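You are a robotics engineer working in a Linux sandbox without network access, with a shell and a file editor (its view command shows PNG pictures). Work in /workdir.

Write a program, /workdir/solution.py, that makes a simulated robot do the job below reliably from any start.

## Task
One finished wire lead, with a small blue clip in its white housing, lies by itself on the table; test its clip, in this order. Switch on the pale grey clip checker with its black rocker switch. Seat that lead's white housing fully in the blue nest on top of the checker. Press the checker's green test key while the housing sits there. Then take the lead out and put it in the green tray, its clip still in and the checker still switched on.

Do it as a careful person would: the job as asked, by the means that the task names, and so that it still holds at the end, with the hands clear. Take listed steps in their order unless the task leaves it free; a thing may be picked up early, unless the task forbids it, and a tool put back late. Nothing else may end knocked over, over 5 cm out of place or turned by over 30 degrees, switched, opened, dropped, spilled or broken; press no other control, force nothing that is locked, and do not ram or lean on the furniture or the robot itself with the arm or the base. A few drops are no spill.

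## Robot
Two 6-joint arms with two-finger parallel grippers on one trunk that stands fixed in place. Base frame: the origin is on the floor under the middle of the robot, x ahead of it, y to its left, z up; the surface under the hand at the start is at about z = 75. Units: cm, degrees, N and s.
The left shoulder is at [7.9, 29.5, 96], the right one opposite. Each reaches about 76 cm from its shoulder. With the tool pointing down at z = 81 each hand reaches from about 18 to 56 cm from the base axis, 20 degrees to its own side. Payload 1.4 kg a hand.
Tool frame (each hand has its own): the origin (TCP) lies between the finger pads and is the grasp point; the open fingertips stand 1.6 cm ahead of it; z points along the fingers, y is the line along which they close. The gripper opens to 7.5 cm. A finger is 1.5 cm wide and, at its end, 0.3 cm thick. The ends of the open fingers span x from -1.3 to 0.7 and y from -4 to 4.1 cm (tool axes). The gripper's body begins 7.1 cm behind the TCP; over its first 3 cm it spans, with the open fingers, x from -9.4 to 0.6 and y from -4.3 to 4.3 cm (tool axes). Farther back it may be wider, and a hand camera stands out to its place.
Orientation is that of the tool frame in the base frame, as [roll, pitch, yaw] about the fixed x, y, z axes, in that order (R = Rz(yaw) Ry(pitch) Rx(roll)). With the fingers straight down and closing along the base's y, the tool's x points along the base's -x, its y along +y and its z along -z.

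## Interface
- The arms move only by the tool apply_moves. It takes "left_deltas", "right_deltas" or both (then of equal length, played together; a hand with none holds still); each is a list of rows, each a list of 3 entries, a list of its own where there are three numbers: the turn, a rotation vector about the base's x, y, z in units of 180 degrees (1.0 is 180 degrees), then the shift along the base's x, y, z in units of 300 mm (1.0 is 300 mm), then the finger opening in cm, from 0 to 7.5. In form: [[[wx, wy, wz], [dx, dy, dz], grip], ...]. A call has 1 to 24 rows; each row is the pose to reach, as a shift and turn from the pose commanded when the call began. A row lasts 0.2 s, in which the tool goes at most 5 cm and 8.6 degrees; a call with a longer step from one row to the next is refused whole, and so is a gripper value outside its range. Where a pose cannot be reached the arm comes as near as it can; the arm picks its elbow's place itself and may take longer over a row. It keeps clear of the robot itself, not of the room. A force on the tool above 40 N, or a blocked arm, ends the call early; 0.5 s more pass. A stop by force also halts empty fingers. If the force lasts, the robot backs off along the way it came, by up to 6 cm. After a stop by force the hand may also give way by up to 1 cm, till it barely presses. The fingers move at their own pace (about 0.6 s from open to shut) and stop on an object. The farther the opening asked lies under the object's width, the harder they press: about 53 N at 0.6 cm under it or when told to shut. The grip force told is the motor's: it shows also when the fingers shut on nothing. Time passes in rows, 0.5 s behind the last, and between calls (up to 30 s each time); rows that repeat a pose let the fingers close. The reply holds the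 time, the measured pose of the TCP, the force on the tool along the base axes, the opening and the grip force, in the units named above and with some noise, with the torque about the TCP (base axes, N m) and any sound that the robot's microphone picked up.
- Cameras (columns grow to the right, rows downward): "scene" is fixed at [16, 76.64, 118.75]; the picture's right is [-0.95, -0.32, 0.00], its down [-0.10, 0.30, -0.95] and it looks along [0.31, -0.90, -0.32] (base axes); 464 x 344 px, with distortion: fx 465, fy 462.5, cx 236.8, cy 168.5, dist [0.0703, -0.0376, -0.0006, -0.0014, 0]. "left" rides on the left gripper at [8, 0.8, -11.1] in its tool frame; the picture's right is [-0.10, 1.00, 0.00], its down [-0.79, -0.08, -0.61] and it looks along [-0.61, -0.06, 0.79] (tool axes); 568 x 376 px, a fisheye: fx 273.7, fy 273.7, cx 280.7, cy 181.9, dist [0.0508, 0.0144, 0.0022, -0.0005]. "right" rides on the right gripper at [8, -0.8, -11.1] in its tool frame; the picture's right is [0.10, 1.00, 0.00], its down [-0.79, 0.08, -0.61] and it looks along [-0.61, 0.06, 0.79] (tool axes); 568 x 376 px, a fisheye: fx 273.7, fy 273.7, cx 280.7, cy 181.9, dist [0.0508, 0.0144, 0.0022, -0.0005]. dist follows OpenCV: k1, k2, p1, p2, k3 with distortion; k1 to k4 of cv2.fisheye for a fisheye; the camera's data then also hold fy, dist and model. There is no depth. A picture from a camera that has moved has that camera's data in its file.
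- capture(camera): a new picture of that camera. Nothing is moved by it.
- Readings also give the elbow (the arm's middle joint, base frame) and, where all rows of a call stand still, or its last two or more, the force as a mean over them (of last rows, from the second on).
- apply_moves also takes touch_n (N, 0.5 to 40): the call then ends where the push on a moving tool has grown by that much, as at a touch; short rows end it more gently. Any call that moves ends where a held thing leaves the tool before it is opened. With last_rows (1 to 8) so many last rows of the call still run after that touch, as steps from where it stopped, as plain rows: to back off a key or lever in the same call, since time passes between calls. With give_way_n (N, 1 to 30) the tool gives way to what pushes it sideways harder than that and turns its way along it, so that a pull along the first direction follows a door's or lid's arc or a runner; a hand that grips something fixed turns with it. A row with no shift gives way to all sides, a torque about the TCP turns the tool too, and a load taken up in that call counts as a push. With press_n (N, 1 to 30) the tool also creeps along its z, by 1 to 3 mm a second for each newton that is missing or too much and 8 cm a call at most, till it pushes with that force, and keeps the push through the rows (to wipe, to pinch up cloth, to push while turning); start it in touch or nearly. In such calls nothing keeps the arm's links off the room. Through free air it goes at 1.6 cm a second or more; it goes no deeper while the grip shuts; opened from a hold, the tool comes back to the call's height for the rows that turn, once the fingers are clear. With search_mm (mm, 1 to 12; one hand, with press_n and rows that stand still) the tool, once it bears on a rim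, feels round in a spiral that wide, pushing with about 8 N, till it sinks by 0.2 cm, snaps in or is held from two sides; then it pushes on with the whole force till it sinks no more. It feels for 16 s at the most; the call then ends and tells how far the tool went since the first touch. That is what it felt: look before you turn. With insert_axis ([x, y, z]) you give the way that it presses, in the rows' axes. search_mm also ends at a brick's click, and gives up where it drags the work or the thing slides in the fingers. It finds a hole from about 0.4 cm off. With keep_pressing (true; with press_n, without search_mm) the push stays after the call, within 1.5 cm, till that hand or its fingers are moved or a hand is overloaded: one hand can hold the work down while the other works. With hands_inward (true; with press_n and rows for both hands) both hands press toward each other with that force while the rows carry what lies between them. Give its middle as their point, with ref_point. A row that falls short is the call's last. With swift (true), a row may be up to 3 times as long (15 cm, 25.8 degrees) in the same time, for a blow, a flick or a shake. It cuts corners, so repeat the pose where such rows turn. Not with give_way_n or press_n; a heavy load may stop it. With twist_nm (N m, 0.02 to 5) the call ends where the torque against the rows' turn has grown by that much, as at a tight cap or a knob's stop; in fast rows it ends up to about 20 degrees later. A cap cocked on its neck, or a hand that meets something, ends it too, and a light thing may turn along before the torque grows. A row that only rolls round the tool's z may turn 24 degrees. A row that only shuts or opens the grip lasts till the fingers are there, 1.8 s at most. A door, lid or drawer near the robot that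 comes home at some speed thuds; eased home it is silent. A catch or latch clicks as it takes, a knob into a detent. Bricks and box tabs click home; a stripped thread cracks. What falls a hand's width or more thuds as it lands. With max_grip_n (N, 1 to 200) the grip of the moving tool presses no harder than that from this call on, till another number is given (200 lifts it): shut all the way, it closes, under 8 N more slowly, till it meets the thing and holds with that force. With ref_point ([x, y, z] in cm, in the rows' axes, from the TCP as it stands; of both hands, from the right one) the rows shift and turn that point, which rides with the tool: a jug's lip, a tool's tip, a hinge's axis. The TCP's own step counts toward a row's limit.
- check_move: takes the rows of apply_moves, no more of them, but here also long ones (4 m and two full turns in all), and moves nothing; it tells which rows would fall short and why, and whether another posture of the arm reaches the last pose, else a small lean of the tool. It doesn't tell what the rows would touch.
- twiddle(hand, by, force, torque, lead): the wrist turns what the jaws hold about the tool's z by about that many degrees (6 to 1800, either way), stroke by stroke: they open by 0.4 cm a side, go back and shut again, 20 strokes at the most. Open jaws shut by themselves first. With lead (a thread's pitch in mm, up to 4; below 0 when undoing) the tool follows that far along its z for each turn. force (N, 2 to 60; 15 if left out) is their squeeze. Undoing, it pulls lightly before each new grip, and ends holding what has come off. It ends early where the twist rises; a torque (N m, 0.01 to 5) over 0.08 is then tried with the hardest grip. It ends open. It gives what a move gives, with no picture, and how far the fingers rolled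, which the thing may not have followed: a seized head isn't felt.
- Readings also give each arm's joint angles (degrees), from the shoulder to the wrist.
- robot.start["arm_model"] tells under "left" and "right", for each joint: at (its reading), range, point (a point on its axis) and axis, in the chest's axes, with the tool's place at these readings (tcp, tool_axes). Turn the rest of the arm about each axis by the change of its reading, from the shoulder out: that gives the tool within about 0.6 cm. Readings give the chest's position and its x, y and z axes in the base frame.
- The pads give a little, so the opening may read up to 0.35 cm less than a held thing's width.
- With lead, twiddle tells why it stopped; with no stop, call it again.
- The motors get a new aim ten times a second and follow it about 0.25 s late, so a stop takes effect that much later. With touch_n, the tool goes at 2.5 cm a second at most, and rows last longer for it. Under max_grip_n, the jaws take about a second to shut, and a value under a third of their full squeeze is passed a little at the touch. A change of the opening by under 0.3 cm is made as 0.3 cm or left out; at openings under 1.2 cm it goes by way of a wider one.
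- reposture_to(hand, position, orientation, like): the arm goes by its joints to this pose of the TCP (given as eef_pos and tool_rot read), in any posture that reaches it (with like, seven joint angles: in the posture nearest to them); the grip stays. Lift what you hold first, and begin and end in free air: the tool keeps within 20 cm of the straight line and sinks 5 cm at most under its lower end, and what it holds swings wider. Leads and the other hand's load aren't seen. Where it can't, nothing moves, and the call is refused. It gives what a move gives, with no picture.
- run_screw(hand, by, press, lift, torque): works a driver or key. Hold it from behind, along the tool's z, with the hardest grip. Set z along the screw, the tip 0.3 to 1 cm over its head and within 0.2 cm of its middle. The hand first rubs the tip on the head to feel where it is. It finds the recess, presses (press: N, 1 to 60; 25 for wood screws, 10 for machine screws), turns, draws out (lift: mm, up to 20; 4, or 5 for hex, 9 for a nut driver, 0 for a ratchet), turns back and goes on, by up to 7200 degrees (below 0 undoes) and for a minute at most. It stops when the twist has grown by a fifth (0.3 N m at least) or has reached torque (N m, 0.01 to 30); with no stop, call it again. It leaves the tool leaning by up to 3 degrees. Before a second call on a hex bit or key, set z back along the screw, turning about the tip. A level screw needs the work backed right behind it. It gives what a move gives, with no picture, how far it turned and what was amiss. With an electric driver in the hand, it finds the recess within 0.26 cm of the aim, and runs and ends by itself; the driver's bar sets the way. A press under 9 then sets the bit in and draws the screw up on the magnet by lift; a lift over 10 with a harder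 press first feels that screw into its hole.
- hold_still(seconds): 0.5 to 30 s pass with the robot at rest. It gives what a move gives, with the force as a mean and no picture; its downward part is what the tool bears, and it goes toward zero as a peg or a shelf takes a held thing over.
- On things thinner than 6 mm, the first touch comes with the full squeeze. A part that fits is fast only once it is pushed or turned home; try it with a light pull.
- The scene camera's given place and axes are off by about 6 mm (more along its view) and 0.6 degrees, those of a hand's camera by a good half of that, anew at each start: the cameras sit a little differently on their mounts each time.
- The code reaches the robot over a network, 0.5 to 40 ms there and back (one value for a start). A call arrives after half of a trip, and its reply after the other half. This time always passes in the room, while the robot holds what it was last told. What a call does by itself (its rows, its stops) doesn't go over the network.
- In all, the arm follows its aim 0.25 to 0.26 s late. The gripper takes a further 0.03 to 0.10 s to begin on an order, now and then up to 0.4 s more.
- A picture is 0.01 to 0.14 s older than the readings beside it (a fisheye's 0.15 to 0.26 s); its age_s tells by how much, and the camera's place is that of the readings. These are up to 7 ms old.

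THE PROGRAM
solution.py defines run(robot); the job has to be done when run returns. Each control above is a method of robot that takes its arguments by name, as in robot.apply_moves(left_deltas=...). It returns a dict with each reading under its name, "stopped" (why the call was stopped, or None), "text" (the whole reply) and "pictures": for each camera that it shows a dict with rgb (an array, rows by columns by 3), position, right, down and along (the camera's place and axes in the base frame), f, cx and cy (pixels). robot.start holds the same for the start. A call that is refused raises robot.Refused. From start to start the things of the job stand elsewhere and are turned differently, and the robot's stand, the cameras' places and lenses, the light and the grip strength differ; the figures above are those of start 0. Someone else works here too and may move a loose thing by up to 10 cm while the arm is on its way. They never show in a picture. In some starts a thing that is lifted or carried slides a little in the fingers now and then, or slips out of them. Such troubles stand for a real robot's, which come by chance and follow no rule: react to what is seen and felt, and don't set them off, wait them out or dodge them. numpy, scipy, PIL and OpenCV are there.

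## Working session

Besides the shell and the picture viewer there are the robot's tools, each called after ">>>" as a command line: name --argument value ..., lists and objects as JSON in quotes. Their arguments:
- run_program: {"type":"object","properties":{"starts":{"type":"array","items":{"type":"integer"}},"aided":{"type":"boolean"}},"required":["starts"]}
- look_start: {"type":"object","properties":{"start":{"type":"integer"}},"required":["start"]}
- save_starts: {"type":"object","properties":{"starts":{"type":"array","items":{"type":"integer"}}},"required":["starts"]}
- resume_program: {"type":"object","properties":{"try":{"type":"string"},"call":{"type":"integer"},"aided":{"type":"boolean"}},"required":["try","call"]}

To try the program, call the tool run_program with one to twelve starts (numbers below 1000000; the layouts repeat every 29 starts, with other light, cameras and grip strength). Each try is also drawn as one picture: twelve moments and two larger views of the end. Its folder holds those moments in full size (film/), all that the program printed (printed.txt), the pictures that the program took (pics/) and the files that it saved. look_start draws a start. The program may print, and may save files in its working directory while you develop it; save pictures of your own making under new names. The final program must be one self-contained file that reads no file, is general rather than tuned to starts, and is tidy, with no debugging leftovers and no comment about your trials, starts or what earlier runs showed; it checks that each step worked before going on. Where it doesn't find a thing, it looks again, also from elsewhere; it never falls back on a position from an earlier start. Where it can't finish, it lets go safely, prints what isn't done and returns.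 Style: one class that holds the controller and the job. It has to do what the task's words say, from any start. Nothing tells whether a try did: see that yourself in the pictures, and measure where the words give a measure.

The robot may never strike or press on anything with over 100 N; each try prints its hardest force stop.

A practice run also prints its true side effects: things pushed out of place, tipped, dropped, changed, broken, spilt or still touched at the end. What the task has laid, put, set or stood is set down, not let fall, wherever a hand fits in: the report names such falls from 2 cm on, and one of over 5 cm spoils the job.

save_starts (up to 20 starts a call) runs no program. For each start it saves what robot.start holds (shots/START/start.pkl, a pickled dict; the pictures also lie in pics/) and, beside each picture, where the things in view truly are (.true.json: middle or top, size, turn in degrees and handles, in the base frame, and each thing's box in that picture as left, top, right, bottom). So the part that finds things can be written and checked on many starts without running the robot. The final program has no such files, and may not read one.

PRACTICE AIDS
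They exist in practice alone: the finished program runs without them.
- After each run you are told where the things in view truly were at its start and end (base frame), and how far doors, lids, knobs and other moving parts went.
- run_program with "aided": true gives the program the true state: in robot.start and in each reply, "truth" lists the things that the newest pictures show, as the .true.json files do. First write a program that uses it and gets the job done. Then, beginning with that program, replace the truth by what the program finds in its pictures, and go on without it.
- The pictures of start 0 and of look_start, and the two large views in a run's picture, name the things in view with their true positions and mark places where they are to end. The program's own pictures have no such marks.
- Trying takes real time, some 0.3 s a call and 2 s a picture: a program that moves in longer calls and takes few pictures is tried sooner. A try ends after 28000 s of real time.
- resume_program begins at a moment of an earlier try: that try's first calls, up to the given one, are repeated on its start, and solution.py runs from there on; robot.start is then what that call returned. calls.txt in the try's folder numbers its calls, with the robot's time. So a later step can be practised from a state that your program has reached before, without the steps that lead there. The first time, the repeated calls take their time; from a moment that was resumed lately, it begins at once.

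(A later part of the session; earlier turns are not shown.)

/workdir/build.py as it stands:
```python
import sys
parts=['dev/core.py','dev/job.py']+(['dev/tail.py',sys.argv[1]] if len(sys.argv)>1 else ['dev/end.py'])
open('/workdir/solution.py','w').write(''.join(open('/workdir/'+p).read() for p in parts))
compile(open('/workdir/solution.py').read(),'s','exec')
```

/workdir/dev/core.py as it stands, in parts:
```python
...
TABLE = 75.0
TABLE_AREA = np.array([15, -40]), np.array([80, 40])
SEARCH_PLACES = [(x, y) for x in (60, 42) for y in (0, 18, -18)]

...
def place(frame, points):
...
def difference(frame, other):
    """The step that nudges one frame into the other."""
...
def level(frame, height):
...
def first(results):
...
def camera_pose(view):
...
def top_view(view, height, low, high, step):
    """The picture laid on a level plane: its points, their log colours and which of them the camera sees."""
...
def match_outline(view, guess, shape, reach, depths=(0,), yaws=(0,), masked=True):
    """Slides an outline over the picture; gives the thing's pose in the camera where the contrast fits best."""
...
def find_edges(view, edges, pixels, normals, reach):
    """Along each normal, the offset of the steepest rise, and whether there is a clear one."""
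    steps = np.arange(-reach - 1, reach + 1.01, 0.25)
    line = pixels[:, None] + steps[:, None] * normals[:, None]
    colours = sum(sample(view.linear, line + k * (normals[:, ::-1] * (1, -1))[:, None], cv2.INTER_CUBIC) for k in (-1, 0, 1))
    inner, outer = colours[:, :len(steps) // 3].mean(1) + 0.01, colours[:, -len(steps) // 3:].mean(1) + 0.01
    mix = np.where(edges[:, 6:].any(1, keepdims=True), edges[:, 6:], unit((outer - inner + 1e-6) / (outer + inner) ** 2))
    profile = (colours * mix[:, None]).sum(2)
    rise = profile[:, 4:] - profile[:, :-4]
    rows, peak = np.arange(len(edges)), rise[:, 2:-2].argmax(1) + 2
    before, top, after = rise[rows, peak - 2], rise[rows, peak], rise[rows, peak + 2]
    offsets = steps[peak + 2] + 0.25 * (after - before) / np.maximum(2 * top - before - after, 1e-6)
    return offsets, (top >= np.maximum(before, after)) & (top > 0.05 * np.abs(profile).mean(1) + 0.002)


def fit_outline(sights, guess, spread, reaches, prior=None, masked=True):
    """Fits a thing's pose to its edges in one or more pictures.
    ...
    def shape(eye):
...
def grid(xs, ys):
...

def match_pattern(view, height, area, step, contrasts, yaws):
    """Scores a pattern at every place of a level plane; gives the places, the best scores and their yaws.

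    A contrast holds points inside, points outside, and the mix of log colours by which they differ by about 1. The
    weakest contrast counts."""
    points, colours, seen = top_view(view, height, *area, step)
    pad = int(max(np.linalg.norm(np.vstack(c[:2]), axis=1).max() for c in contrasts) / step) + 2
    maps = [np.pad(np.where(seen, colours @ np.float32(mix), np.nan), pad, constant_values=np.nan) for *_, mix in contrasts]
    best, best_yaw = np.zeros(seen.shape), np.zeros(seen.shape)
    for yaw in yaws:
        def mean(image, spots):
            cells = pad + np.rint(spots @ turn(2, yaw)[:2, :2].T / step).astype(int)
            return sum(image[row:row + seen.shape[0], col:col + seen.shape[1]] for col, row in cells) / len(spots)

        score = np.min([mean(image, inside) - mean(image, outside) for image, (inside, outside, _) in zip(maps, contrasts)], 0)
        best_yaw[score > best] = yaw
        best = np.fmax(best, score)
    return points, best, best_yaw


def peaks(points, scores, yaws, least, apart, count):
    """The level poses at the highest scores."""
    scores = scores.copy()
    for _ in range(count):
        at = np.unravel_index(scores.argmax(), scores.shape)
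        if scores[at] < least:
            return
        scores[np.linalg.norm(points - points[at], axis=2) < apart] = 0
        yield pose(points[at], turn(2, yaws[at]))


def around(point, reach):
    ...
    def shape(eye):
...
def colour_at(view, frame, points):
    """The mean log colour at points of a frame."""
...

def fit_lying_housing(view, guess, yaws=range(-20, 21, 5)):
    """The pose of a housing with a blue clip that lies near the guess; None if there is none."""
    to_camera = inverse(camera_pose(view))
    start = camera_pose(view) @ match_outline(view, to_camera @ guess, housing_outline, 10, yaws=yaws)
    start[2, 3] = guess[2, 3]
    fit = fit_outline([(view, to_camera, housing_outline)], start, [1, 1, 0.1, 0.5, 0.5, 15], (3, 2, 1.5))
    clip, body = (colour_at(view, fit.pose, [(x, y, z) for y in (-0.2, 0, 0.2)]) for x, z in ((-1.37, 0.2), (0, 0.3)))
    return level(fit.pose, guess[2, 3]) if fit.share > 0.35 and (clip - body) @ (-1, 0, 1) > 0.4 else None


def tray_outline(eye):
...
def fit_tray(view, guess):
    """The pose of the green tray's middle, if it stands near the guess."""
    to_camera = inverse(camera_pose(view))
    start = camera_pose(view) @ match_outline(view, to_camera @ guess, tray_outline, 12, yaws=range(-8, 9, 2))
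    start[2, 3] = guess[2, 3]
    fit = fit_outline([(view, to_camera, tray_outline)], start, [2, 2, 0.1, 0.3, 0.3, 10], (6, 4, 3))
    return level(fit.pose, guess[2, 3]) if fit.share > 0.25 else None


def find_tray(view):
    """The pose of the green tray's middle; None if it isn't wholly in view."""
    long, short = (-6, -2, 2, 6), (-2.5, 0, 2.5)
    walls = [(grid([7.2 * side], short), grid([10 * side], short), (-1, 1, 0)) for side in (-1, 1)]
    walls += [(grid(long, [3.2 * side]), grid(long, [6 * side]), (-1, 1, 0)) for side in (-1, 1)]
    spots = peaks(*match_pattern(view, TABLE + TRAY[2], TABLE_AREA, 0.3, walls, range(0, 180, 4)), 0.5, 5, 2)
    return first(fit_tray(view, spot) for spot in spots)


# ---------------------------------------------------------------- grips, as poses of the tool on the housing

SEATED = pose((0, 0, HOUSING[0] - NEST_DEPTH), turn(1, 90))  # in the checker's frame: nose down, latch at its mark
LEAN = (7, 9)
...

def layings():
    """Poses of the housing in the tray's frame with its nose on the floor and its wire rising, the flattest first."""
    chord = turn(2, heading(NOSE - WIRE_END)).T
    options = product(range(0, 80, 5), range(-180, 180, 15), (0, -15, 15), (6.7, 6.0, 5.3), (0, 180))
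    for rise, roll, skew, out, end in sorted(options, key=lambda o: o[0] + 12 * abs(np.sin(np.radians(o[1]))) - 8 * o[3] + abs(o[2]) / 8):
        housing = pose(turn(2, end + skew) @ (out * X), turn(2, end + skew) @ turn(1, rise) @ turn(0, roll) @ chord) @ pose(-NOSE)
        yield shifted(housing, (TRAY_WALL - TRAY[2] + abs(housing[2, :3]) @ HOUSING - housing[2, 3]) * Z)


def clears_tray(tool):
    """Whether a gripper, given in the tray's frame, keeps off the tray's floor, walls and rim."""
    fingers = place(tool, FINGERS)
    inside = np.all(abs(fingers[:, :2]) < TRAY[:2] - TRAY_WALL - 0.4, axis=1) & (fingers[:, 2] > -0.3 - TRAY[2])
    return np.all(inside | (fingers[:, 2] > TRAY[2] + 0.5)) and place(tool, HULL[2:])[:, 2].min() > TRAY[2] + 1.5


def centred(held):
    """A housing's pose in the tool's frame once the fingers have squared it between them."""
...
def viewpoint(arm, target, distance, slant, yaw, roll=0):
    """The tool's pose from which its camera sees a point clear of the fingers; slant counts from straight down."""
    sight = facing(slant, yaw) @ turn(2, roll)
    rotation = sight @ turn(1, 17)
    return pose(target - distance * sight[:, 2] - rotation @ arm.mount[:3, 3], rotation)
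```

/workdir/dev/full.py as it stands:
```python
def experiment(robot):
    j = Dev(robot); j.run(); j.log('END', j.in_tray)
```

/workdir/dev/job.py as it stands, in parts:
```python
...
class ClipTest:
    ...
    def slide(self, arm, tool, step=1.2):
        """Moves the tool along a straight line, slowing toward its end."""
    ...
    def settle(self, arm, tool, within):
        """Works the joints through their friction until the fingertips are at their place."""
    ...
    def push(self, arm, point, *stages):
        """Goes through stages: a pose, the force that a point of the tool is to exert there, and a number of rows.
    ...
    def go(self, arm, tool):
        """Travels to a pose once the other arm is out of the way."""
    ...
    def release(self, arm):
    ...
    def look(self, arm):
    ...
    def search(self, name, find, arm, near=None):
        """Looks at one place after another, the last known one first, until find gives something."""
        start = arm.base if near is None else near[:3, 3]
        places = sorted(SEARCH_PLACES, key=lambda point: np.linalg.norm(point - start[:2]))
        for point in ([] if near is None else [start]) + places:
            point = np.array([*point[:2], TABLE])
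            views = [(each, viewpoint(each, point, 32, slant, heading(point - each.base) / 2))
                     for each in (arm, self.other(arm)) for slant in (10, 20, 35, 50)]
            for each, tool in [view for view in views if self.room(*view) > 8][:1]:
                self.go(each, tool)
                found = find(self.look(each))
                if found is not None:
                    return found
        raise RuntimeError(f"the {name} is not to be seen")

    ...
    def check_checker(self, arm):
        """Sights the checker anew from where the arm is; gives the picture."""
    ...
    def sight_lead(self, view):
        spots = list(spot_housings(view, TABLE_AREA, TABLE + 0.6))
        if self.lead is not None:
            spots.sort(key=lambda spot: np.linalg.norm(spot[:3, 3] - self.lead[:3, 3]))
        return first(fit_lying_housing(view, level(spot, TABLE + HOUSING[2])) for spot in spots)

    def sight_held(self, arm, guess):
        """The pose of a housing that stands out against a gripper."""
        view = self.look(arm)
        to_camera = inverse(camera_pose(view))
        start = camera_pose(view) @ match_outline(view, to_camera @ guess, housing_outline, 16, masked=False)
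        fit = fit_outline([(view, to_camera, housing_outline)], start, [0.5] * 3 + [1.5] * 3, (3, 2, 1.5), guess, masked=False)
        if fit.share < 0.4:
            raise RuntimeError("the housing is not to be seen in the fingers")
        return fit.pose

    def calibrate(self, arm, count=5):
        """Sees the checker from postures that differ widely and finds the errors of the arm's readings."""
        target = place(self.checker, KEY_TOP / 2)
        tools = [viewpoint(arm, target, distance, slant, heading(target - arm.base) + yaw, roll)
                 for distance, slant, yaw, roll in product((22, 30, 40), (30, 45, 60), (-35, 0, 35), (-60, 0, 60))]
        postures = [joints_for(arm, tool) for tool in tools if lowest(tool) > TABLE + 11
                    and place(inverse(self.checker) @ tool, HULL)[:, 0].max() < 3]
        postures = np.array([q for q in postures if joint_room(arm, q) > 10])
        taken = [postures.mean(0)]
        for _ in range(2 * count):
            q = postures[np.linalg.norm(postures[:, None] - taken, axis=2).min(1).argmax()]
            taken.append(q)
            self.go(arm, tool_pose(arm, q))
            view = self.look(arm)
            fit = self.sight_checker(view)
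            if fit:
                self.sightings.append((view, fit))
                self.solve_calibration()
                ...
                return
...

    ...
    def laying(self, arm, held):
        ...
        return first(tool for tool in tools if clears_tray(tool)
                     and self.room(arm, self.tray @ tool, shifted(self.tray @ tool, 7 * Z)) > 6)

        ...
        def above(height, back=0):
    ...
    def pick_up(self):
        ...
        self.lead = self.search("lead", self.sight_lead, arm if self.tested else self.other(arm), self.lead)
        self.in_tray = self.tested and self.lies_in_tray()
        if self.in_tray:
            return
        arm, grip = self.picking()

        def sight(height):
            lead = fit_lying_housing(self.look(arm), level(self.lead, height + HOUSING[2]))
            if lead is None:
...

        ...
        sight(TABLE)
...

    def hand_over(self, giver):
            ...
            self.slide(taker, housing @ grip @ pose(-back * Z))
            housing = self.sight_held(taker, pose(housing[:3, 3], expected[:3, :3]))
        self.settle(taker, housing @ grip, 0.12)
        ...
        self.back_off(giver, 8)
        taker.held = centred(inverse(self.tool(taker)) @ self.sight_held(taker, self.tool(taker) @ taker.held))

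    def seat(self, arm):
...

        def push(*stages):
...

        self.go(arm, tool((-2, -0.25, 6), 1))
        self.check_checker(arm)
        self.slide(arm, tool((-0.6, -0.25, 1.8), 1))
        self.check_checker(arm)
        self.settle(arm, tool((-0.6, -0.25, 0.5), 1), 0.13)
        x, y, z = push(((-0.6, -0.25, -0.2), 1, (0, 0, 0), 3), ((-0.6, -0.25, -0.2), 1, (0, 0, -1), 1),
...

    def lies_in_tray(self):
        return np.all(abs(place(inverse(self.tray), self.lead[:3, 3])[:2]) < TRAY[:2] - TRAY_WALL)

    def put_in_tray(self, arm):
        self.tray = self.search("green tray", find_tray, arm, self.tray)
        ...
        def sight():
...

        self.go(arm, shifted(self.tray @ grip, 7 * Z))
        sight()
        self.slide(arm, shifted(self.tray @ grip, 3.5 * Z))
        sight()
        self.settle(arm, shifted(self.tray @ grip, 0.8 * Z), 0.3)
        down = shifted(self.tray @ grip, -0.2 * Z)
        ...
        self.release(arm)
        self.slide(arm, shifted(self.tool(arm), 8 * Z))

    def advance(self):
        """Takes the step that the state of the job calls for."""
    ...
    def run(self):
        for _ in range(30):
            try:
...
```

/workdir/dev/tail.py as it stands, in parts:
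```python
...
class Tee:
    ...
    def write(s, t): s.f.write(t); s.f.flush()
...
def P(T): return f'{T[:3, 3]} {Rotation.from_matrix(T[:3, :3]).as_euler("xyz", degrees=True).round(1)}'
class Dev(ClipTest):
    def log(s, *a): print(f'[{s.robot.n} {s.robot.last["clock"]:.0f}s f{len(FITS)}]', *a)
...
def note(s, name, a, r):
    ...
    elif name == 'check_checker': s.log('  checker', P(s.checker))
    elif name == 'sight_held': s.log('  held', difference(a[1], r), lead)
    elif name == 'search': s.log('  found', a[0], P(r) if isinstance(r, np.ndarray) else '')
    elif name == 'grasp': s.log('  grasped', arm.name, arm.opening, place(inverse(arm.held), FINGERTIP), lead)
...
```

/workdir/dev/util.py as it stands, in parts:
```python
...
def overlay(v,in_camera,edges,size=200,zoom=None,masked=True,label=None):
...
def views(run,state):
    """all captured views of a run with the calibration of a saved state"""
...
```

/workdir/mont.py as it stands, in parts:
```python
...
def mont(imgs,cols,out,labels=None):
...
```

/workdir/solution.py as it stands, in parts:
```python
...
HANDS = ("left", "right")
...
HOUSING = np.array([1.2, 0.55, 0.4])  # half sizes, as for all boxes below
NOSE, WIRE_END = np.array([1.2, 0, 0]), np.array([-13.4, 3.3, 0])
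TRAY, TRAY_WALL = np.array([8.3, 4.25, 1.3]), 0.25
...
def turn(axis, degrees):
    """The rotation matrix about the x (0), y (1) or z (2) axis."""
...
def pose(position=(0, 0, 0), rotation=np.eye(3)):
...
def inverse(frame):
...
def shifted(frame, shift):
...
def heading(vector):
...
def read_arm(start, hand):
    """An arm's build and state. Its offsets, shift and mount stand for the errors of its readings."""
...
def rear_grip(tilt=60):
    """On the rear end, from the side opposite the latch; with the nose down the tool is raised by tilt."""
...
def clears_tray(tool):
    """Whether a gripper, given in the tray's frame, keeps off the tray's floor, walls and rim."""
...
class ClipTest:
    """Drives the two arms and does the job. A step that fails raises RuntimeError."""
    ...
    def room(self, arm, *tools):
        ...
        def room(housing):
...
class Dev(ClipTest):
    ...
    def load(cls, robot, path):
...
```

View /workdir/pics/v.png

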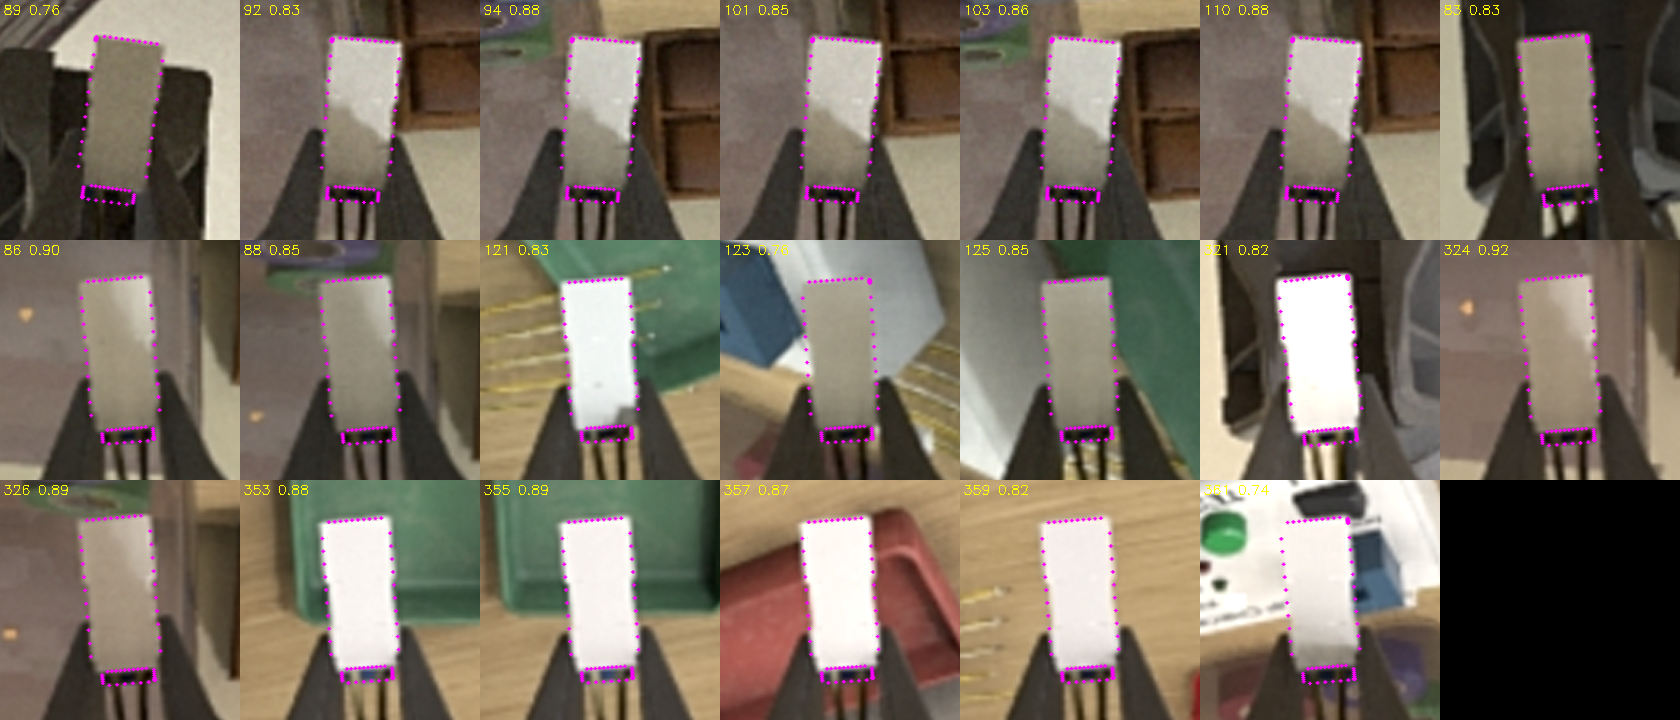

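```bash
cd /workdir && python3 build.py dev/full.py && cat > /tmp/t5.py <<'E'
import sys,pickle,time; sys.path.insert(0,'/workdir'); import os; os.chdir('/tmp')
from solution import *
lay=pickle.load(open('/workdir/dev/layouts.pkl','rb'))
st=pickle.load(open('/workdir/shots/3/start.pkl','rb'))
j=ClipTest.__new__(ClipTest); j.arms=[read_arm(st,h) for h in HANDS]; L,R=j.arms
held=inverse(rear_grip())
chord = turn(2, heading(NOSE - WIRE_END)).T
for s,(c,t,yaw) in enumerate(lay):
    tray=pose(np.array(t)+(0.7,-0.3,0),turn(2,yaw)); out=[]
    for rolls in ((180,),(165,195),(150,210),(90,270)):
        r=None
        for rise,roll,skew,o,end in product(range(0,80,5),rolls,(0,-10,10,-18,18),(7.0,6.5),(0,180)):
            h = pose(turn(2, end + skew) @ (o * X), turn(2, end + skew) @ turn(1, rise) @ turn(0, roll) @ chord) @ pose(-NOSE)
            h = shifted(h, (TRAY_WALL - TRAY[2] + abs(h[2, :3]) @ HOUSING - h[2, 3]) * Z)
            T=h@inverse(held)
            if clears_tray(T) and j.room(L,tray@T,shifted(tray@T,4*Z))>4: r=(rise,roll,skew,o,end); break
        out.append(r)
    print(s,t[:2],yaw,out)
E
python3 /tmp/t5.py
```

```text
0 [63.0, 17.2] 17.0 [(50, 180, -10, 7.0, 180), (45, 195, 0, 7.0, 180), (40, 210, 0, 7.0, 180), None]
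1 [56.1, 10.9] 156.0 [(30, 180, -18, 7.0, 0), (30, 165, -18, 7.0, 0), (30, 150, -18, 7.0, 0), None]
2 [47.1, 14.4] 27.0 [(20, 180, -10, 7.0, 180), (10, 195, 0, 7.0, 180), (10, 210, 0, 7.0, 180), None]
3 [67.6, 10.5] -66.0 [(65, 180, 0, 7.0, 180), (55, 165, 0, 7.0, 180), (40, 150, -18, 7.0, 180), None]
4 [40.7, 18.4] -15.0 [(15, 180, -10, 7.0, 180), (10, 195, 0, 7.0, 180), (10, 210, 0, 7.0, 180), None]
5 [56.6, 15.0] 127.0 [(20, 180, -18, 7.0, 0), (10, 195, -10, 7.0, 180), (10, 210, -10, 7.0, 180), None]
6 [38.1, 11.1] 103.0 [(15, 180, -10, 7.0, 0), (10, 195, 0, 7.0, 0), (10, 210, 0, 7.0, 180), None]
7 [37.7, 15.7] -110.0 [(15, 180, -10, 7.0, 0), (10, 195, 0, 7.0, 0), (10, 210, 0, 7.0, 0), None]
8 [49.8, 17.6] -168.0 [(20, 180, -10, 7.0, 0), (10, 195, 10, 7.0, 0), (10, 210, 0, 7.0, 0), None]
9 [52.6, 9.2] 176.0 [(30, 180, -10, 7.0, 0), (25, 195, 10, 7.0, 0), (20, 210, 10, 7.0, 0), None]
10 [48.0, 17.0] 32.0 [(20, 180, -10, 7.0, 180), (10, 195, 0, 7.0, 180), (10, 210, 0, 7.0, 180), None]
11 [50.2, 14.5] -89.0 [(15, 180, -10, 7.0, 0), (10, 195, 0, 7.0, 0), (10, 210, 0, 7.0, 0), None]
12 [48.4, 12.8] 1.0 [(20, 180, -10, 7.0, 180), (15, 195, 0, 7.0, 180), (10, 210, 10, 7.0, 180), None]
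13 [45.8, 6.0] 165.0 [(20, 180, -10, 7.0, 0), (15, 195, 10, 7.0, 0), (15, 210, 0, 7.0, 0), None]
14 [38.7, 16.3] 16.0 [(15, 180, -10, 7.0, 180), (10, 195, 0, 7.0, 180), (10, 210, 0, 7.0, 180), None]
15 [55.3, 12.0] -22.0 [(30, 180, -10, 7.0, 180), (30, 165, -10, 7.0, 180), (30, 150, -18, 7.0, 180), None]
16 [41.9, 13.8] 139.0 [(15, 180, -10, 7.0, 0), (10, 195, 0, 7.0, 0), (10, 210, 10, 7.0, 0), None]
17 [49.7, 15.4] -127.0 [(25, 180, 0, 7.0, 0), (10, 195, 0, 7.0, 0), (10, 210, 0, 7.0, 0), None]
18 [56.6, 20.7] -179.0 [(30, 180, -10, 7.0, 0), (30, 165, -18, 7.0, 0), (25, 210, 10, 7.0, 0), None]
19 [56.0, 15.0] -100.0 [(15, 180, -10, 7.0, 180), (10, 195, 0, 7.0, 0), (10, 210, 0, 7.0, 0), None]
20 [42.2, 21.0] -103.0 [(15, 180, -10, 7.0, 0), (10, 195, 0, 7.0, 0), (10, 210, 0, 7.0, 0), None]
21 [63.5, 7.2] -167.0 [(60, 180, -10, 7.0, 0), (55, 195, 0, 7.0, 0), (50, 210, 0, 7.0, 0), None]
22 [58.6, 16.9] -24.0 [(35, 180, 0, 7.0, 180), (30, 165, -18, 7.0, 180), (30, 150, -18, 7.0, 180), None]
23 [40.9, 13.4] 151.0 [(15, 180, -10, 7.0, 0), (10, 195, 0, 7.0, 0), (10, 210, 0, 7.0, 0), None]
24 [59.3, 13.6] -155.0 [(45, 180, -18, 7.0, 0), (40, 195, 0, 7.0, 0), (30, 210, 0, 7.0, 0), None]
25 [48.1, 19.9] 40.0 [(15, 180, -10, 7.0, 180), (10, 195, 0, 7.0, 180), (10, 210, 0, 7.0, 180), None]
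26 [55.9, 19.9] 132.0 [(15, 180, -18, 7.0, 0), (10, 195, -10, 7.0, 180), (10, 210, -10, 7.0, 180), None]
27 [53.8, 16.5] 39.0 [(35, 180, -10, 7.0, 180), (10, 195, 18, 6.5, 180), (10, 210, 0, 7.0, 180), None]
28 [53.7, 9.0] -2.0 [(35, 180, 0, 7.0, 180), (30, 195, 0, 7.0, 180), (25, 210, 10, 7.0, 180), None]
```

```bash
cd /workdir && python3 - <<'E'
s=open('dev/core.py').read()
s=s.replace('''def fit_lying_housing(view, guess, yaws=range(-20, 21, 5)):
    """The pose of a housing with a blue clip that lies near the guess; None if there is none."""
    to_camera = inverse(camera_pose(view))
    start = camera_pose(view) @ match_outline(view, to_camera @ guess, housing_outline, 10, yaws=yaws)
''','''def fit_lying_housing(view, guess, reach, yaws=range(-20, 21, 5)):
    """The pose of a housing with a blue clip that lies near the guess; None if there is none."""
    to_camera = inverse(camera_pose(view))
    start = camera_pose(view) @ match_outline(view, to_camera @ guess, housing_outline, reach, yaws=yaws)
''')
s=s.replace('''    clip, body = (colour_at(view, fit.pose, [(x, y, z) for y in (-0.2, 0, 0.2)]) for x, z in ((-1.37, 0.2), (0, 0.3)))
    return level(fit.pose, guess[2, 3]) if fit.share > 0.35 and (clip - body) @ (-1, 0, 1) > 0.4 else None
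''','''    body, *clip = (colour_at(view, fit.pose, [(x, y, 0.2) for y in (-0.2, 0, 0.2)]) @ (-1, 0, 1) for x in (0, -1.3, -1.45, -1.6))
    return level(fit.pose, guess[2, 3]) if fit.share > 0.35 and max(clip) > body + 0.25 else None


def fit_held_housing(view, guess, reach):
    """The pose of a housing that fingers hold near the guess; None if there is none."""
    to_camera = inverse(camera_pose(view))
    start = camera_pose(view) @ match_outline(view, to_camera @ guess, housing_outline, reach, masked=False)
    fit = fit_outline([(view, to_camera, housing_outline)], start, [0.5] * 3 + [1] * 3, (3, 2, 1.5), guess, masked=False)
    return fit.pose if fit.share > 0.5 else None
''')
s=s.replace('''

# ---------------------------------------------------------------- grips''','''

def holds_housing(view, tray):
    """Whether something white is seen through the tray's opening."""
    points, colours, seen = top_view(view, TABLE + 2 * TRAY[2], *around(tray[:3, 3], 10), 0.1)
    inside = seen & np.all(abs(place(inverse(tray), points)[..., :2]) < TRAY[:2] - 0.6, axis=2)
    white = inside & np.all(colours - np.median(colours[inside], axis=0) > (1.0, 0.3, 0.5), axis=2)
    return cv2.erode(white.astype(np.uint8), np.ones((6, 6))).any()


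# ---------------------------------------------------------------- grips''')
a=s.index('def layings'); b=s.index('def clears_tray')
s=s[:a]+'''def layings():
    """Poses of the housing in the tray's frame with its nose on the floor and its wire rising, the flattest first."""
    def cost(option):
        rise, roll, skew, out, _ = option
        return rise + 80 * np.sin(np.radians(roll)) ** 2 + abs(abs(skew) - 10) / 2 - 30 * out

    chord = turn(2, heading(NOSE - WIRE_END)).T
    options = product(range(0, 80, 5), range(-180, 180, 15), (0, -10, 10, -18, 18), (7.2, 6.5, 5.5), (0, 180))
    for rise, roll, skew, out, end in sorted(options, key=cost):
        housing = pose(rotation=turn(2, end + skew)) @ pose(out * X, turn(1, rise) @ turn(0, roll) @ chord) @ pose(-NOSE)
        yield shifted(housing, (TRAY_WALL - TRAY[2] + abs(housing[2, :3]) @ HOUSING - housing[2, 3]) * Z)


'''+s[b:]
s=s.replace("rotation = sight @ turn(1, 17)","rotation = sight @ turn(1, 22)")
s=s.replace("SEARCH_PLACES = [(x, y) for x in (60, 42) for y in (0, 18, -18)]","SEARCH_PLACES = [(x, y) for x in (58, 38) for y in (0, 18, -18)]")
open('dev/core.py','w').write(s)

s=open('dev/job.py').read()
s=s.replace("viewpoint(each, point, 32, slant","viewpoint(each, point, 36, slant")
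s=s.replace("return first(fit_lying_housing(view, level(spot, TABLE + HOUSING[2])) for spot in spots)","""yaws = [end + yaw for end in (0, 180) for yaw in range(-20, 21, 5)]
        return first(fit_lying_housing(view, level(spot, TABLE + HOUSING[2]), 5, yaws) for spot in spots)""")
a=s.index('    def sight_held'); b=s.index('    def calibrate')
s=s[:a]+'''    def sight_held(self, view, guess, reach):
        housing = fit_held_housing(view, guess, reach)
        if housing is None:
            raise RuntimeError("the housing is not to be seen in the fingers")
        return housing

    def check_held(self, view):
        """Sees anew how the housing lies in the camera's own hand."""
        tool = self.tool(view.arm)
        view.arm.held = centred(inverse(tool) @ self.sight_held(view, tool @ view.arm.held, 12))

'''+s[b:]
s=s.replace("level(self.lead, height + HOUSING[2]))","level(self.lead, height + HOUSING[2]), 24)")
s=s.replace("housing = self.sight_held(taker, pose(housing[:3, 3], expected[:3, :3]))","housing = self.sight_held(self.look(taker), pose(housing[:3, 3], expected[:3, :3]), 24)")
s=s.replace('''        taker.held = centred(inverse(self.tool(taker)) @ self.sight_held(taker, self.tool(taker) @ taker.held))
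''','')
s=s.replace('''        self.go(arm, tool((-2, -0.25, 6), 1))
        self.check_checker(arm)
        self.slide(arm, tool((-0.6, -0.25, 1.8), 1))
        self.check_checker(arm)
''','''        self.go(arm, tool((-2, -0.25, 6), 1))
        self.check_held(self.check_checker(arm))
        self.slide(arm, tool((-0.6, -0.25, 1.8), 1))
        self.check_held(self.check_checker(arm))
''')
s=s.replace('''        self.in_tray = self.tested and self.lies_in_tray()
        if self.in_tray:
            return
''','')
a=s.index('    def lies_in_tray'); b=s.index('    def put_in_tray')
s=s[:a]+s[b:]
s=s.replace("shifted(self.tray @ tool, 7 * Z)) > 6)","shifted(self.tray @ tool, 5 * Z)) > 5)")
s=s.replace('''        self.go(arm, shifted(self.tray @ grip, 7 * Z))
        sight()
        self.slide(arm, shifted(self.tray @ grip, 3.5 * Z))
        sight()
''','''        self.go(arm, shifted(self.tray @ grip, 5 * Z))
        sight()
''')
s=s.replace('''        self.slide(arm, shifted(self.tool(arm), 8 * Z))

''','''        self.slide(arm, shifted(self.tray @ grip, 5 * Z))

        def inspect(view):
            tray = find_tray(view)
            return tray if tray is None else holds_housing(view, tray)

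        self.in_tray = self.search("green tray", inspect, arm, self.tray)

''')
s=s.replace("for _ in range(30):","for _ in range(14):")
open('dev/job.py','w').write(s)
s=open('dev/tail.py').read()
s=s.replace("elif name == 'sight_held': s.log('  held', difference(a[1], r), lead)","elif name == 'sight_held': s.log('  held', difference(a[1], r), lead)")
s=s.replace("s.log('  found', a[0], P(r) if isinstance(r, np.ndarray) else '')","s.log('  found', a[0], P(r) if isinstance(r, np.ndarray) else r if isinstance(r, np.bool_) else '')")
open('dev/tail.py','w').write(s)
E
python3 build.py dev/full.py && python3 dev/t_plan.py | cut -c75-200 | head -8; cat > /tmp/t6.py <<'E'
import sys; sys.path.insert(0,'/workdir/dev')
from util import *
st,V=views('/workdir/runs/017_start0','/workdir/runs/017_start0/state_129.pkl')
for c in (23,121,131,133,135,137,139,142,145):
    v=V[c]; t=find_tray(v); print(c,t is not None and (P(t),holds_housing(v,t)))
E
python3 /tmp/t6.py
```

```text
('[-6.14  1.72  0.15] [167.6  43.6 144.3]', array([ 3.22, -1.05,  9.9 ])) 0.6 0.2
('[ 6.14 -0.81 -0.06] [172.7  29.2 -24.6]', array([-5.68,  1.  ,  6.84])) 0.7 0.1
('[-6.01  0.8  -0.28] [-167.5   13.   157.4]', array([ 7.43, -1.31,  2.05])) 0.5 0.0
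False 0.6 0.9
3656 [-5.25  1.16 -0.13] [ -27.4   16.1 -178.5]
('[-6.02  0.79 -0.33] [176.6  14.6 156.8]', array([ 7.15, -1.26,  3.24])) 0.5 0.0
('[-5.84  1.63 -0.28] [-167.5   13.   149.4]', array([ 7.17, -2.33,  2.05])) 0.5 0.0
('[ 6.02 -0.79 -0.33] [176.6  14.6 -23.2]', array([-7.15,  1.26,  3.24])) 0.5 0.0
23 ('[62.28 17.32 76.3 ] [ 0.  0. 17.]', np.False_)
121 ('[62.43 17.7  76.3 ] [ 0.   0.  16.8]', np.True_)
131 False
133 False
135 ('[62.62 17.5  76.3 ] [ 0.   0.  17.4]', np.True_)
137 False
139 ('[62.22 17.14 76.3 ] [ 0.   0.  17.2]', np.True_)
142 ('[61.84 16.91 76.3 ] [ 0.   0.  22.1]', np.True_)
145 False
```

```bash
cd /workdir && python3 - <<'E'
s=open('dev/core.py').read()
a=s.index('def match_pattern'); b=s.index('def peaks')
s=s[:a]+'''def match_pattern(view, height, area, step, contrasts, yaws, needed=1.0):
    """Scores a pattern at every place of a level plane; gives the places, the best scores and their yaws.

    A contrast holds points inside, points outside, and the mix of log colours by which they differ by about 1. The
    weakest contrast counts. Of each set of points the needed share must be in view."""
    points, colours, seen = top_view(view, height, *area, step)
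    pad = int(max(np.linalg.norm(np.vstack(c[:2]), axis=1).max() for c in contrasts) / step) + 2
    maps = [np.pad(np.where(seen, colours @ np.float32(mix) + 1j, 0).astype(np.complex64), pad) for *_, mix in contrasts]
    best, best_yaw = np.zeros(seen.shape), np.zeros(seen.shape)
    for yaw in yaws:
        def mean(image, spots):
            cells = pad + np.rint(spots @ turn(2, yaw)[:2, :2].T / step).astype(int)
            total = sum(image[row:row + seen.shape[0], col:col + seen.shape[1]] for col, row in cells)
            return total.real / np.where(total.imag >= needed * len(spots), total.imag, np.nan)

        score = np.min([mean(image, inside) - mean(image, outside) for image, (inside, outside, _) in zip(maps, contrasts)], 0)
        best_yaw[score > best] = yaw
        best = np.fmax(best, score)
    return points, best, best_yaw


'''+s[b:]
a=s.index('def find_tray'); b=s.index('def holds_housing')
s=s[:a]+'''def find_tray(view):
    """The pose of the green tray's middle; None if too little of it is in view."""
    long, short, green = (-6, -3, 0, 3, 6), (-2.5, 0, 2.5), (-1, 1, 0)
    walls = [(grid(long, [3.2 * side]), grid(long, [6 * side]), green) for side in (-1, 1)]
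    walls.append((grid((-7.2, 7.2), short), grid((-10, 10), short), green))
    spots = peaks(*match_pattern(view, TABLE + TRAY[2], TABLE_AREA, 0.3, walls, range(0, 180, 4), 0.5), 0.5, 5, 2)
    return first(fit_tray(view, spot) for spot in spots)


'''+s[b:]
open('dev/core.py','w').write(s)
E
python3 /tmp/t6.py; cat > /tmp/t7.py <<'E'
import sys; sys.path.insert(0,'/workdir/dev')
from util import *
st,V=views('/workdir/runs/017_start4','/workdir/runs/017_start4/state_351.pkl')
imgs=[]
for c in (21,23,25,260,353,355,357):
    v=V[c]; t0=time.time(); t=find_tray(v); print(c,t is not None and (P(t),holds_housing(v,t)),time.time()-t0)
    if t is not None: ic=inverse(camera_pose(v))@t; imgs.append(overlay(v,ic,tray_outline(inverse(ic)[:3,3]),200,label=str(c)))
st,V=views('/workdir/runs/017_start0','/workdir/runs/017_start0/state_129.pkl')
for c in (23,121,131,133,135,139,142):
    v=V[c]; t=find_tray(v)
    if t is not None: ic=inverse(camera_pose(v))@t; imgs.append(overlay(v,ic,tray_outline(inverse(ic)[:3,3]),200,label=str(c)))
mont(imgs,4,'/workdir/pics/v.png')
E
python3 /tmp/t7.py
```

```text
23 ('[62.27 17.32 76.3 ] [ 0.  0. 17.]', np.False_)
121 ('[62.77 17.78 76.3 ] [ 0.   0.  16.7]', np.True_)
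131 ('[62.39 17.36 76.3 ] [ 0.   0.  16.9]', np.True_)
133 ('[62.6  17.69 76.3 ] [ 0.   0.  16.8]', np.True_)
135 ('[64.86 18.17 76.3 ] [ 0.   0.  17.1]', np.True_)
137 False
139 ('[62.23 17.14 76.3 ] [ 0.   0.  17.2]', np.True_)
142 ('[61.85 16.95 76.3 ] [ 0.   0.  21.8]', np.True_)
145 False
21 ('[41.19 18.1  76.3 ] [  0.    0.  164.8]', np.False_) 0.229447603225708
23 ('[41.32 18.03 76.3 ] [  0.    0.  165.3]', np.False_) 0.17270326614379883
25 False 0.10579466819763184
260 ('[41.27 18.07 76.3 ] [  0.    0.  164.9]', np.False_) 0.17465758323669434
353 ('[41.23 18.11 76.3 ] [  0.    0.  164.8]', np.True_) 0.17607569694519043
355 ('[41.22 18.15 76.3 ] [  0.   0. 165.]', np.True_) 0.16962146759033203
357 ('[41.31 18.09 76.3 ] [  0.    0.  165.3]', np.False_) 0.164442777633667
```

View /workdir/pics/v.png

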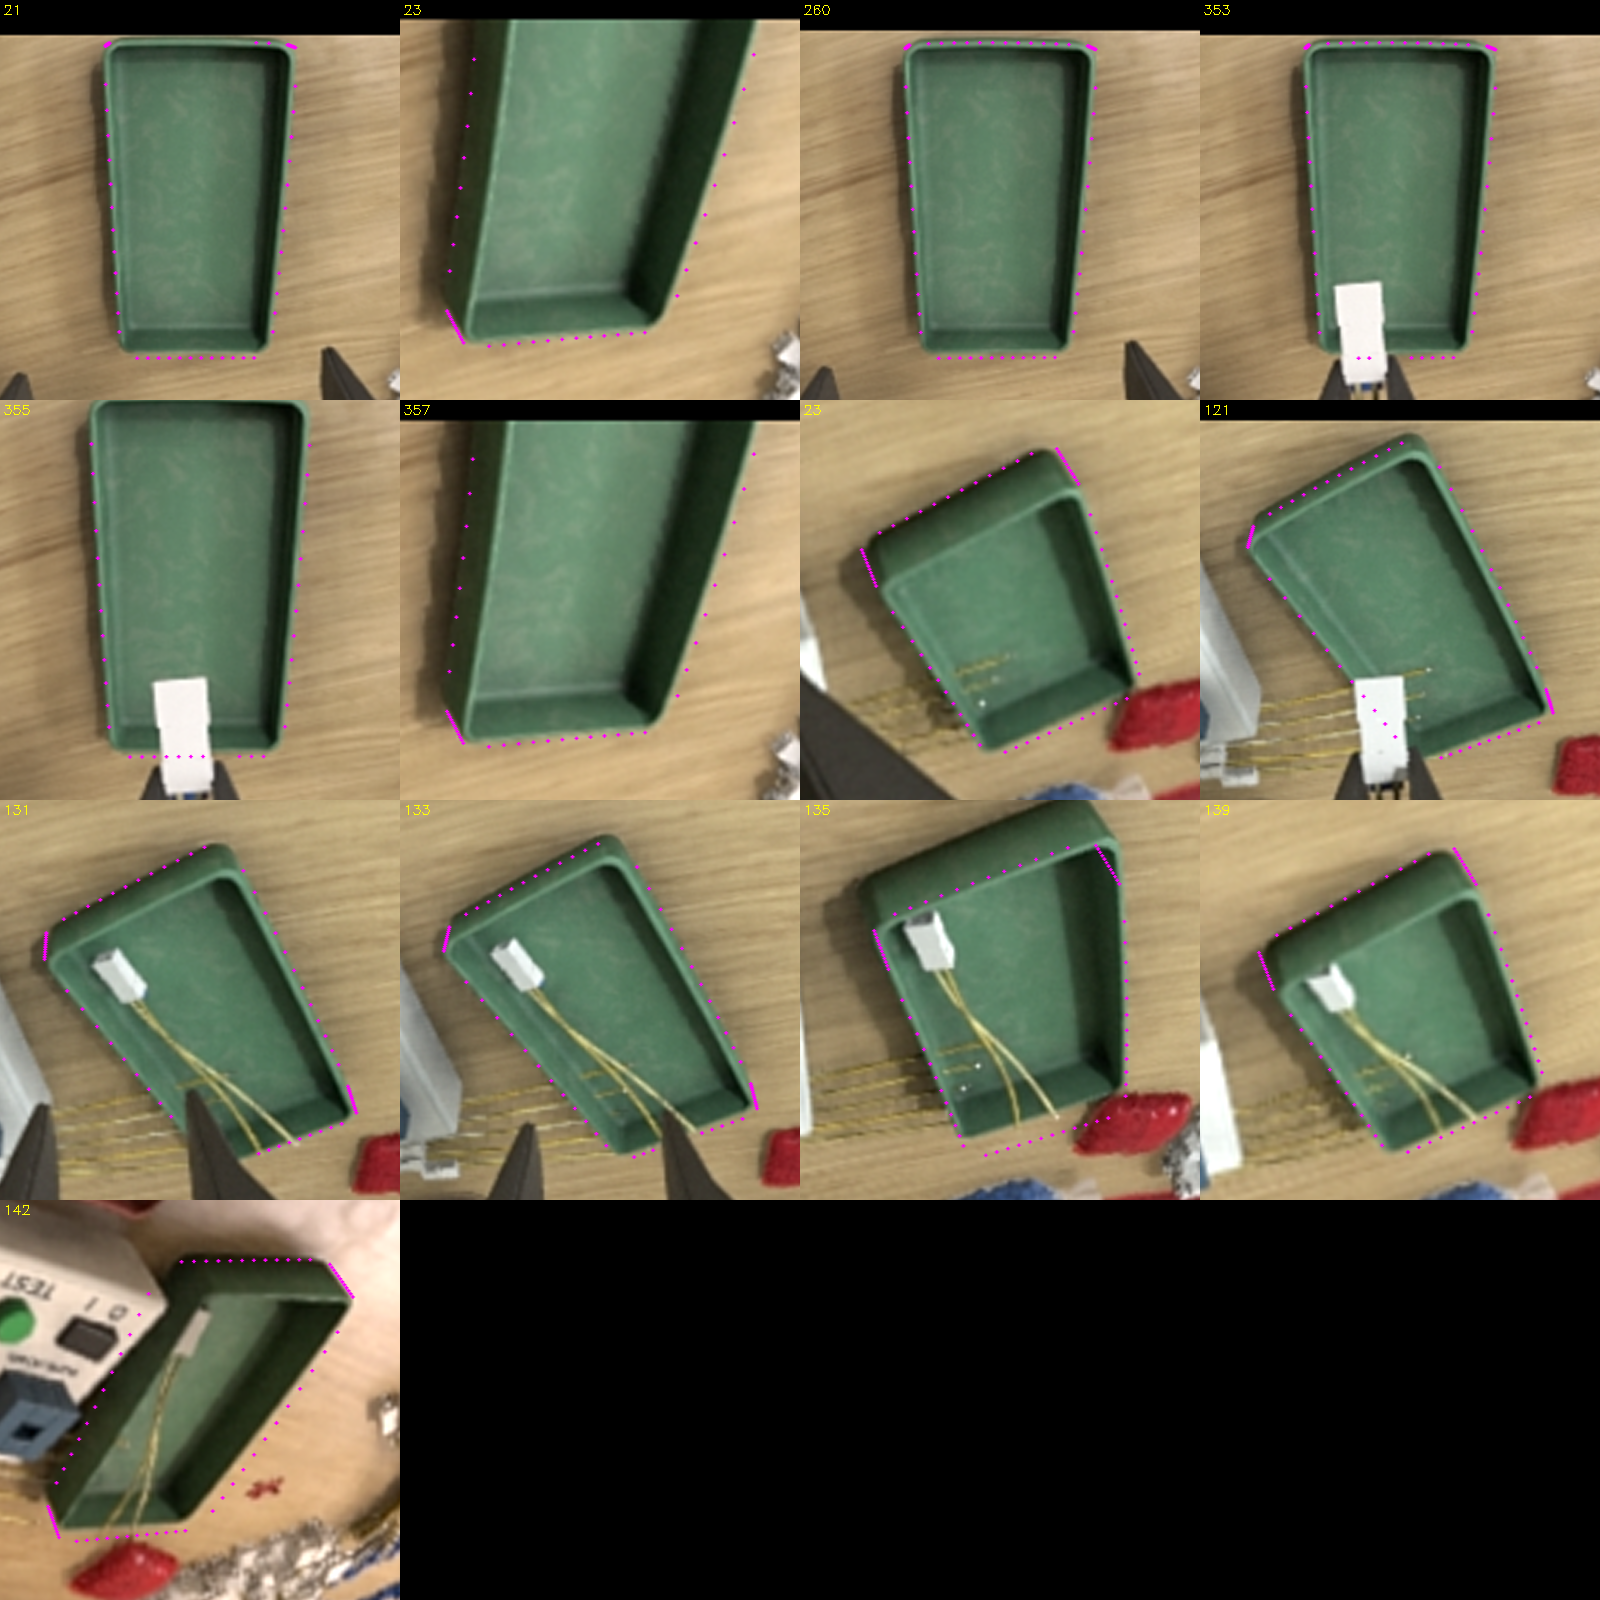

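```bash
cd /workdir && python3 - <<'E'
s=open('dev/core.py').read()
s=s.replace('''    profile = (colours * mix[:, None]).sum(2)
''','''    profile = (colours * mix[:, None]).sum(2)
    hue = mix.sum(1) == 0  # such an edge is not to be mistaken for a shadow's
    profile[hue] /= colours[hue].sum(2) + 0.01
''')
s=s.replace("tray_outline, 12, yaws=range(-8, 9, 2))","tray_outline, 24, yaws=range(-8, 9, 2))")
s=s.replace("[2, 2, 0.1, 0.3, 0.3, 10], (6, 4, 3))","[2, 2, 0.3, 0.5, 0.5, 10], (6, 4, 3))")
s=s.replace("+ abs(abs(skew) - 10) / 2 - 30 * out","- abs(skew) / 2 - 30 * out")
s=s.replace("(0, -10, 10, -18, 18), (7.2, 6.5, 5.5)","range(-18, 19, 9), (7.5, 6.7, 5.7)")
open('dev/core.py','w').write(s)
s=open('dev/job.py').read()
s=s.replace('''        self.go(arm, shifted(self.tray @ grip, 5 * Z))
        sight()
        self.settle(arm, shifted(self.tray @ grip, 0.8 * Z), 0.3)
        down = shifted(self.tray @ grip, -0.2 * Z)
        self.push(arm, place(arm.held, NOSE), (down, 0 * Z, 4), (down, -1 * Z, 2))
        self.release(arm)
        self.slide(arm, shifted(self.tray @ grip, 5 * Z))
''','''        def above(height, inward):
            return self.tray @ shifted(grip, (-inward * np.sign(place(grip @ arm.held, NOSE)[0]), 0, height))

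        away = above(5, 1)
        self.go(arm, away)
        sight()
        self.settle(arm, above(0.8, 1), 0.3)
        self.push(arm, place(arm.held, NOSE), (above(0, 1), 0 * Z, 3), (above(-0.1, 0), 0 * Z, 3), (above(-0.2, 0), -Z, 2))
        self.release(arm)
        self.slide(arm, away)
''')
open('dev/job.py','w').write(s)
E
python3 build.py dev/full.py; python3 /tmp/t7.py; python3 /tmp/t6.py;  python3 dev/t_plan.py | cut -c75-200; python3 /tmp/t4.py | tail -n 3
```

```text
21 ('[41.44 17.81 76.3 ] [  0.    0.  164.8]', np.False_) 0.2720513343811035
23 ('[41.88 18.2  76.3 ] [  0.    0.  166.7]', np.False_) 0.2449641227722168
25 False 0.17236948013305664
260 ('[41.53 17.76 76.3 ] [  0.    0.  164.8]', np.False_) 0.2712569236755371
353 ('[41.52 17.82 76.3 ] [  0.    0.  164.6]', np.True_) 0.26867008209228516
355 ('[41.59 17.79 76.3 ] [  0.    0.  164.8]', np.True_) 0.2659444808959961
357 ('[41.67 18.18 76.3 ] [  0.    0.  166.6]', np.False_) 0.24036693572998047
23 ('[63.32 17.41 76.3 ] [ 0.   0.  15.8]', np.True_)
121 ('[63.01 17.29 76.3 ] [ 0.  0. 17.]', np.True_)
131 ('[62.74 17.22 76.3 ] [ 0.  0. 15.]', np.True_)
133 ('[62.67 17.52 76.3 ] [ 0.   0.  15.6]', np.True_)
135 ('[65.44 18.18 76.3 ] [ 0.   0.  17.4]', np.True_)
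137 False
139 ('[63.26 17.19 76.3 ] [ 0.  0. 16.]', np.True_)
142 ('[62.72 18.83 76.3 ] [ 0.   0.  19.5]', np.True_)
145 False
('[-6.43  1.81  0.15] [167.6  43.6 144.3]', array([ 2.93, -0.95,  9.9 ])) 0.6 0.1
('[ 6.25 -1.75 -0.06] [172.7  29.2 -32.6]', array([-5.2 ,  1.69,  6.84])) 0.7 0.1
('[-6.14  1.72 -0.33] [176.6  14.6 148.8]', array([ 6.62, -2.15,  3.24])) 0.7 0.1
False 0.9 1.3
3656 [-4.28  1.63 -0.13] [-27.4  16.1 173.5]
('[-6.14  1.72 -0.33] [176.6  14.6 148.8]', array([ 6.62, -2.15,  3.24])) 0.8 0.1
('[-6.13  1.72 -0.28] [-167.5   13.   149.4]', array([ 6.89, -2.24,  2.05])) 0.8 0.1
('[ 6.14 -1.72 -0.33] [176.6  14.6 -31.2]', array([-6.62,  2.15,  3.24])) 0.8 0.1
('[ 6.14 -1.72 -0.33] [176.6  14.6 -31.2]', array([-6.62,  2.15,  3.24])) 0.7 0.0
('[ 6.24  1.25 -0.28] [-167.5   13.    -3.6]', array([-7.15, -1.13,  2.05])) 0.7 0.1
('[ 6.25 -1.75 -0.06] [172.7  29.2 -32.6]', array([-5.2 ,  1.69,  6.84])) 0.8 0.1
 ('[-6.13  1.72 -0.28] [-167.5   13.   149.4]', array([ 6.89, -2.24,  2.05])) 0.7 0.1
 ('[ 6.14 -1.72 -0.33] [176.6  14.6 -31.2]', array([-6.62,  2.15,  3.24])) 0.7 0.1
 ('[-6.17  1.73 -0.23] [175.4  19.5 148.5]', array([ 6.24, -2.03,  4.49])) 0.7 0.1
 ('[ 6.17 -1.73 -0.23] [175.4  19.5 -31.5]', array([-6.24,  2.03,  4.49])) 0.7 0.1
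 ('[-6.14  1.72 -0.33] [176.6  14.6 148.8]', array([ 6.62, -2.15,  3.24])) 0.7 0.1
 ('[-6.25  1.75 -0.06] [172.7  29.2 147.4]', array([ 5.2 , -1.69,  6.84])) 0.8 0.1
 ('[ 6.14 -1.72 -0.33] [176.6  14.6 -31.2]', array([-6.62,  2.15,  3.24])) 0.8 0.1
 ('[ 6.13 -1.72 -0.28] [-167.5   13.   -30.6]', array([-6.89,  2.24,  2.05])) 0.7 0.1
 ('[ 6.21 -1.74 -0.14] [174.1  24.3 -32. ]', array([-5.77,  1.87,  5.69])) 0.7 0.1
 ('[-6.14  1.72 -0.33] [176.6  14.6 148.8]', array([ 6.62, -2.15,  3.24])) 0.7 0.0
 ('[ 6.14 -1.72 -0.33] [176.6  14.6 -31.2]', array([-6.62,  2.15,  3.24])) 0.6 0.0
 ('[ 6.76 -0.81  0.14] [179.4  51.6 -29.1]', array([-2.1 ,  0.33, 10.67])) 0.7 0.2
 ('[-6.25  1.75 -0.06] [172.7  29.2 147.4]', array([ 5.2 , -1.69,  6.84])) 0.6 0.1
 ('[ 6.14 -1.72 -0.33] [176.6  14.6 -31.2]', array([-6.62,  2.15,  3.24])) 0.6 0.0
 ('[ 6.43 -1.81  0.15] [167.6  43.6 -35.7]', array([-2.93,  0.95,  9.9 ])) 0.6 0.1
 ('[-6.14  1.72 -0.33] [176.6  14.6 148.8]', array([ 6.62, -2.15,  3.24])) 0.6 0.0
 ('[ 6.14 -1.72 -0.33] [176.6  14.6 -31.2]', array([-6.62,  2.15,  3.24])) 0.6 0.0
 ('[-6.24 -1.25 -0.28] [-167.5   13.   176.4]', array([7.15, 1.13, 2.05])) 0.6 0.1
 ('[-6.25  1.75 -0.06] [172.7  29.2 147.4]', array([ 5.2 , -1.69,  6.84])) 0.7 0.1
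017_start4 357 [ 0.27 -0.08 -0.  ] [ 0.26 -0.04  0.35  0.54  0.85  0.77] 0.73 [0.01 0.01 0.06 1.4  2.08 0.44]
017_start4 359 [ 0.32 -0.03 -0.  ] [ 0.25 -0.01  0.36 -0.16 -0.16 -1.25] 0.67 [0.02 0.01 0.07 1.02 2.68 0.39]
017_start4 361 [ 0.21  0.02 -0.  ] [ 0.24 -0.01  0.34 -0.06 -2.17 -0.84] 0.69 [0.01 0.01 0.07 1.06 1.97 0.36]
```

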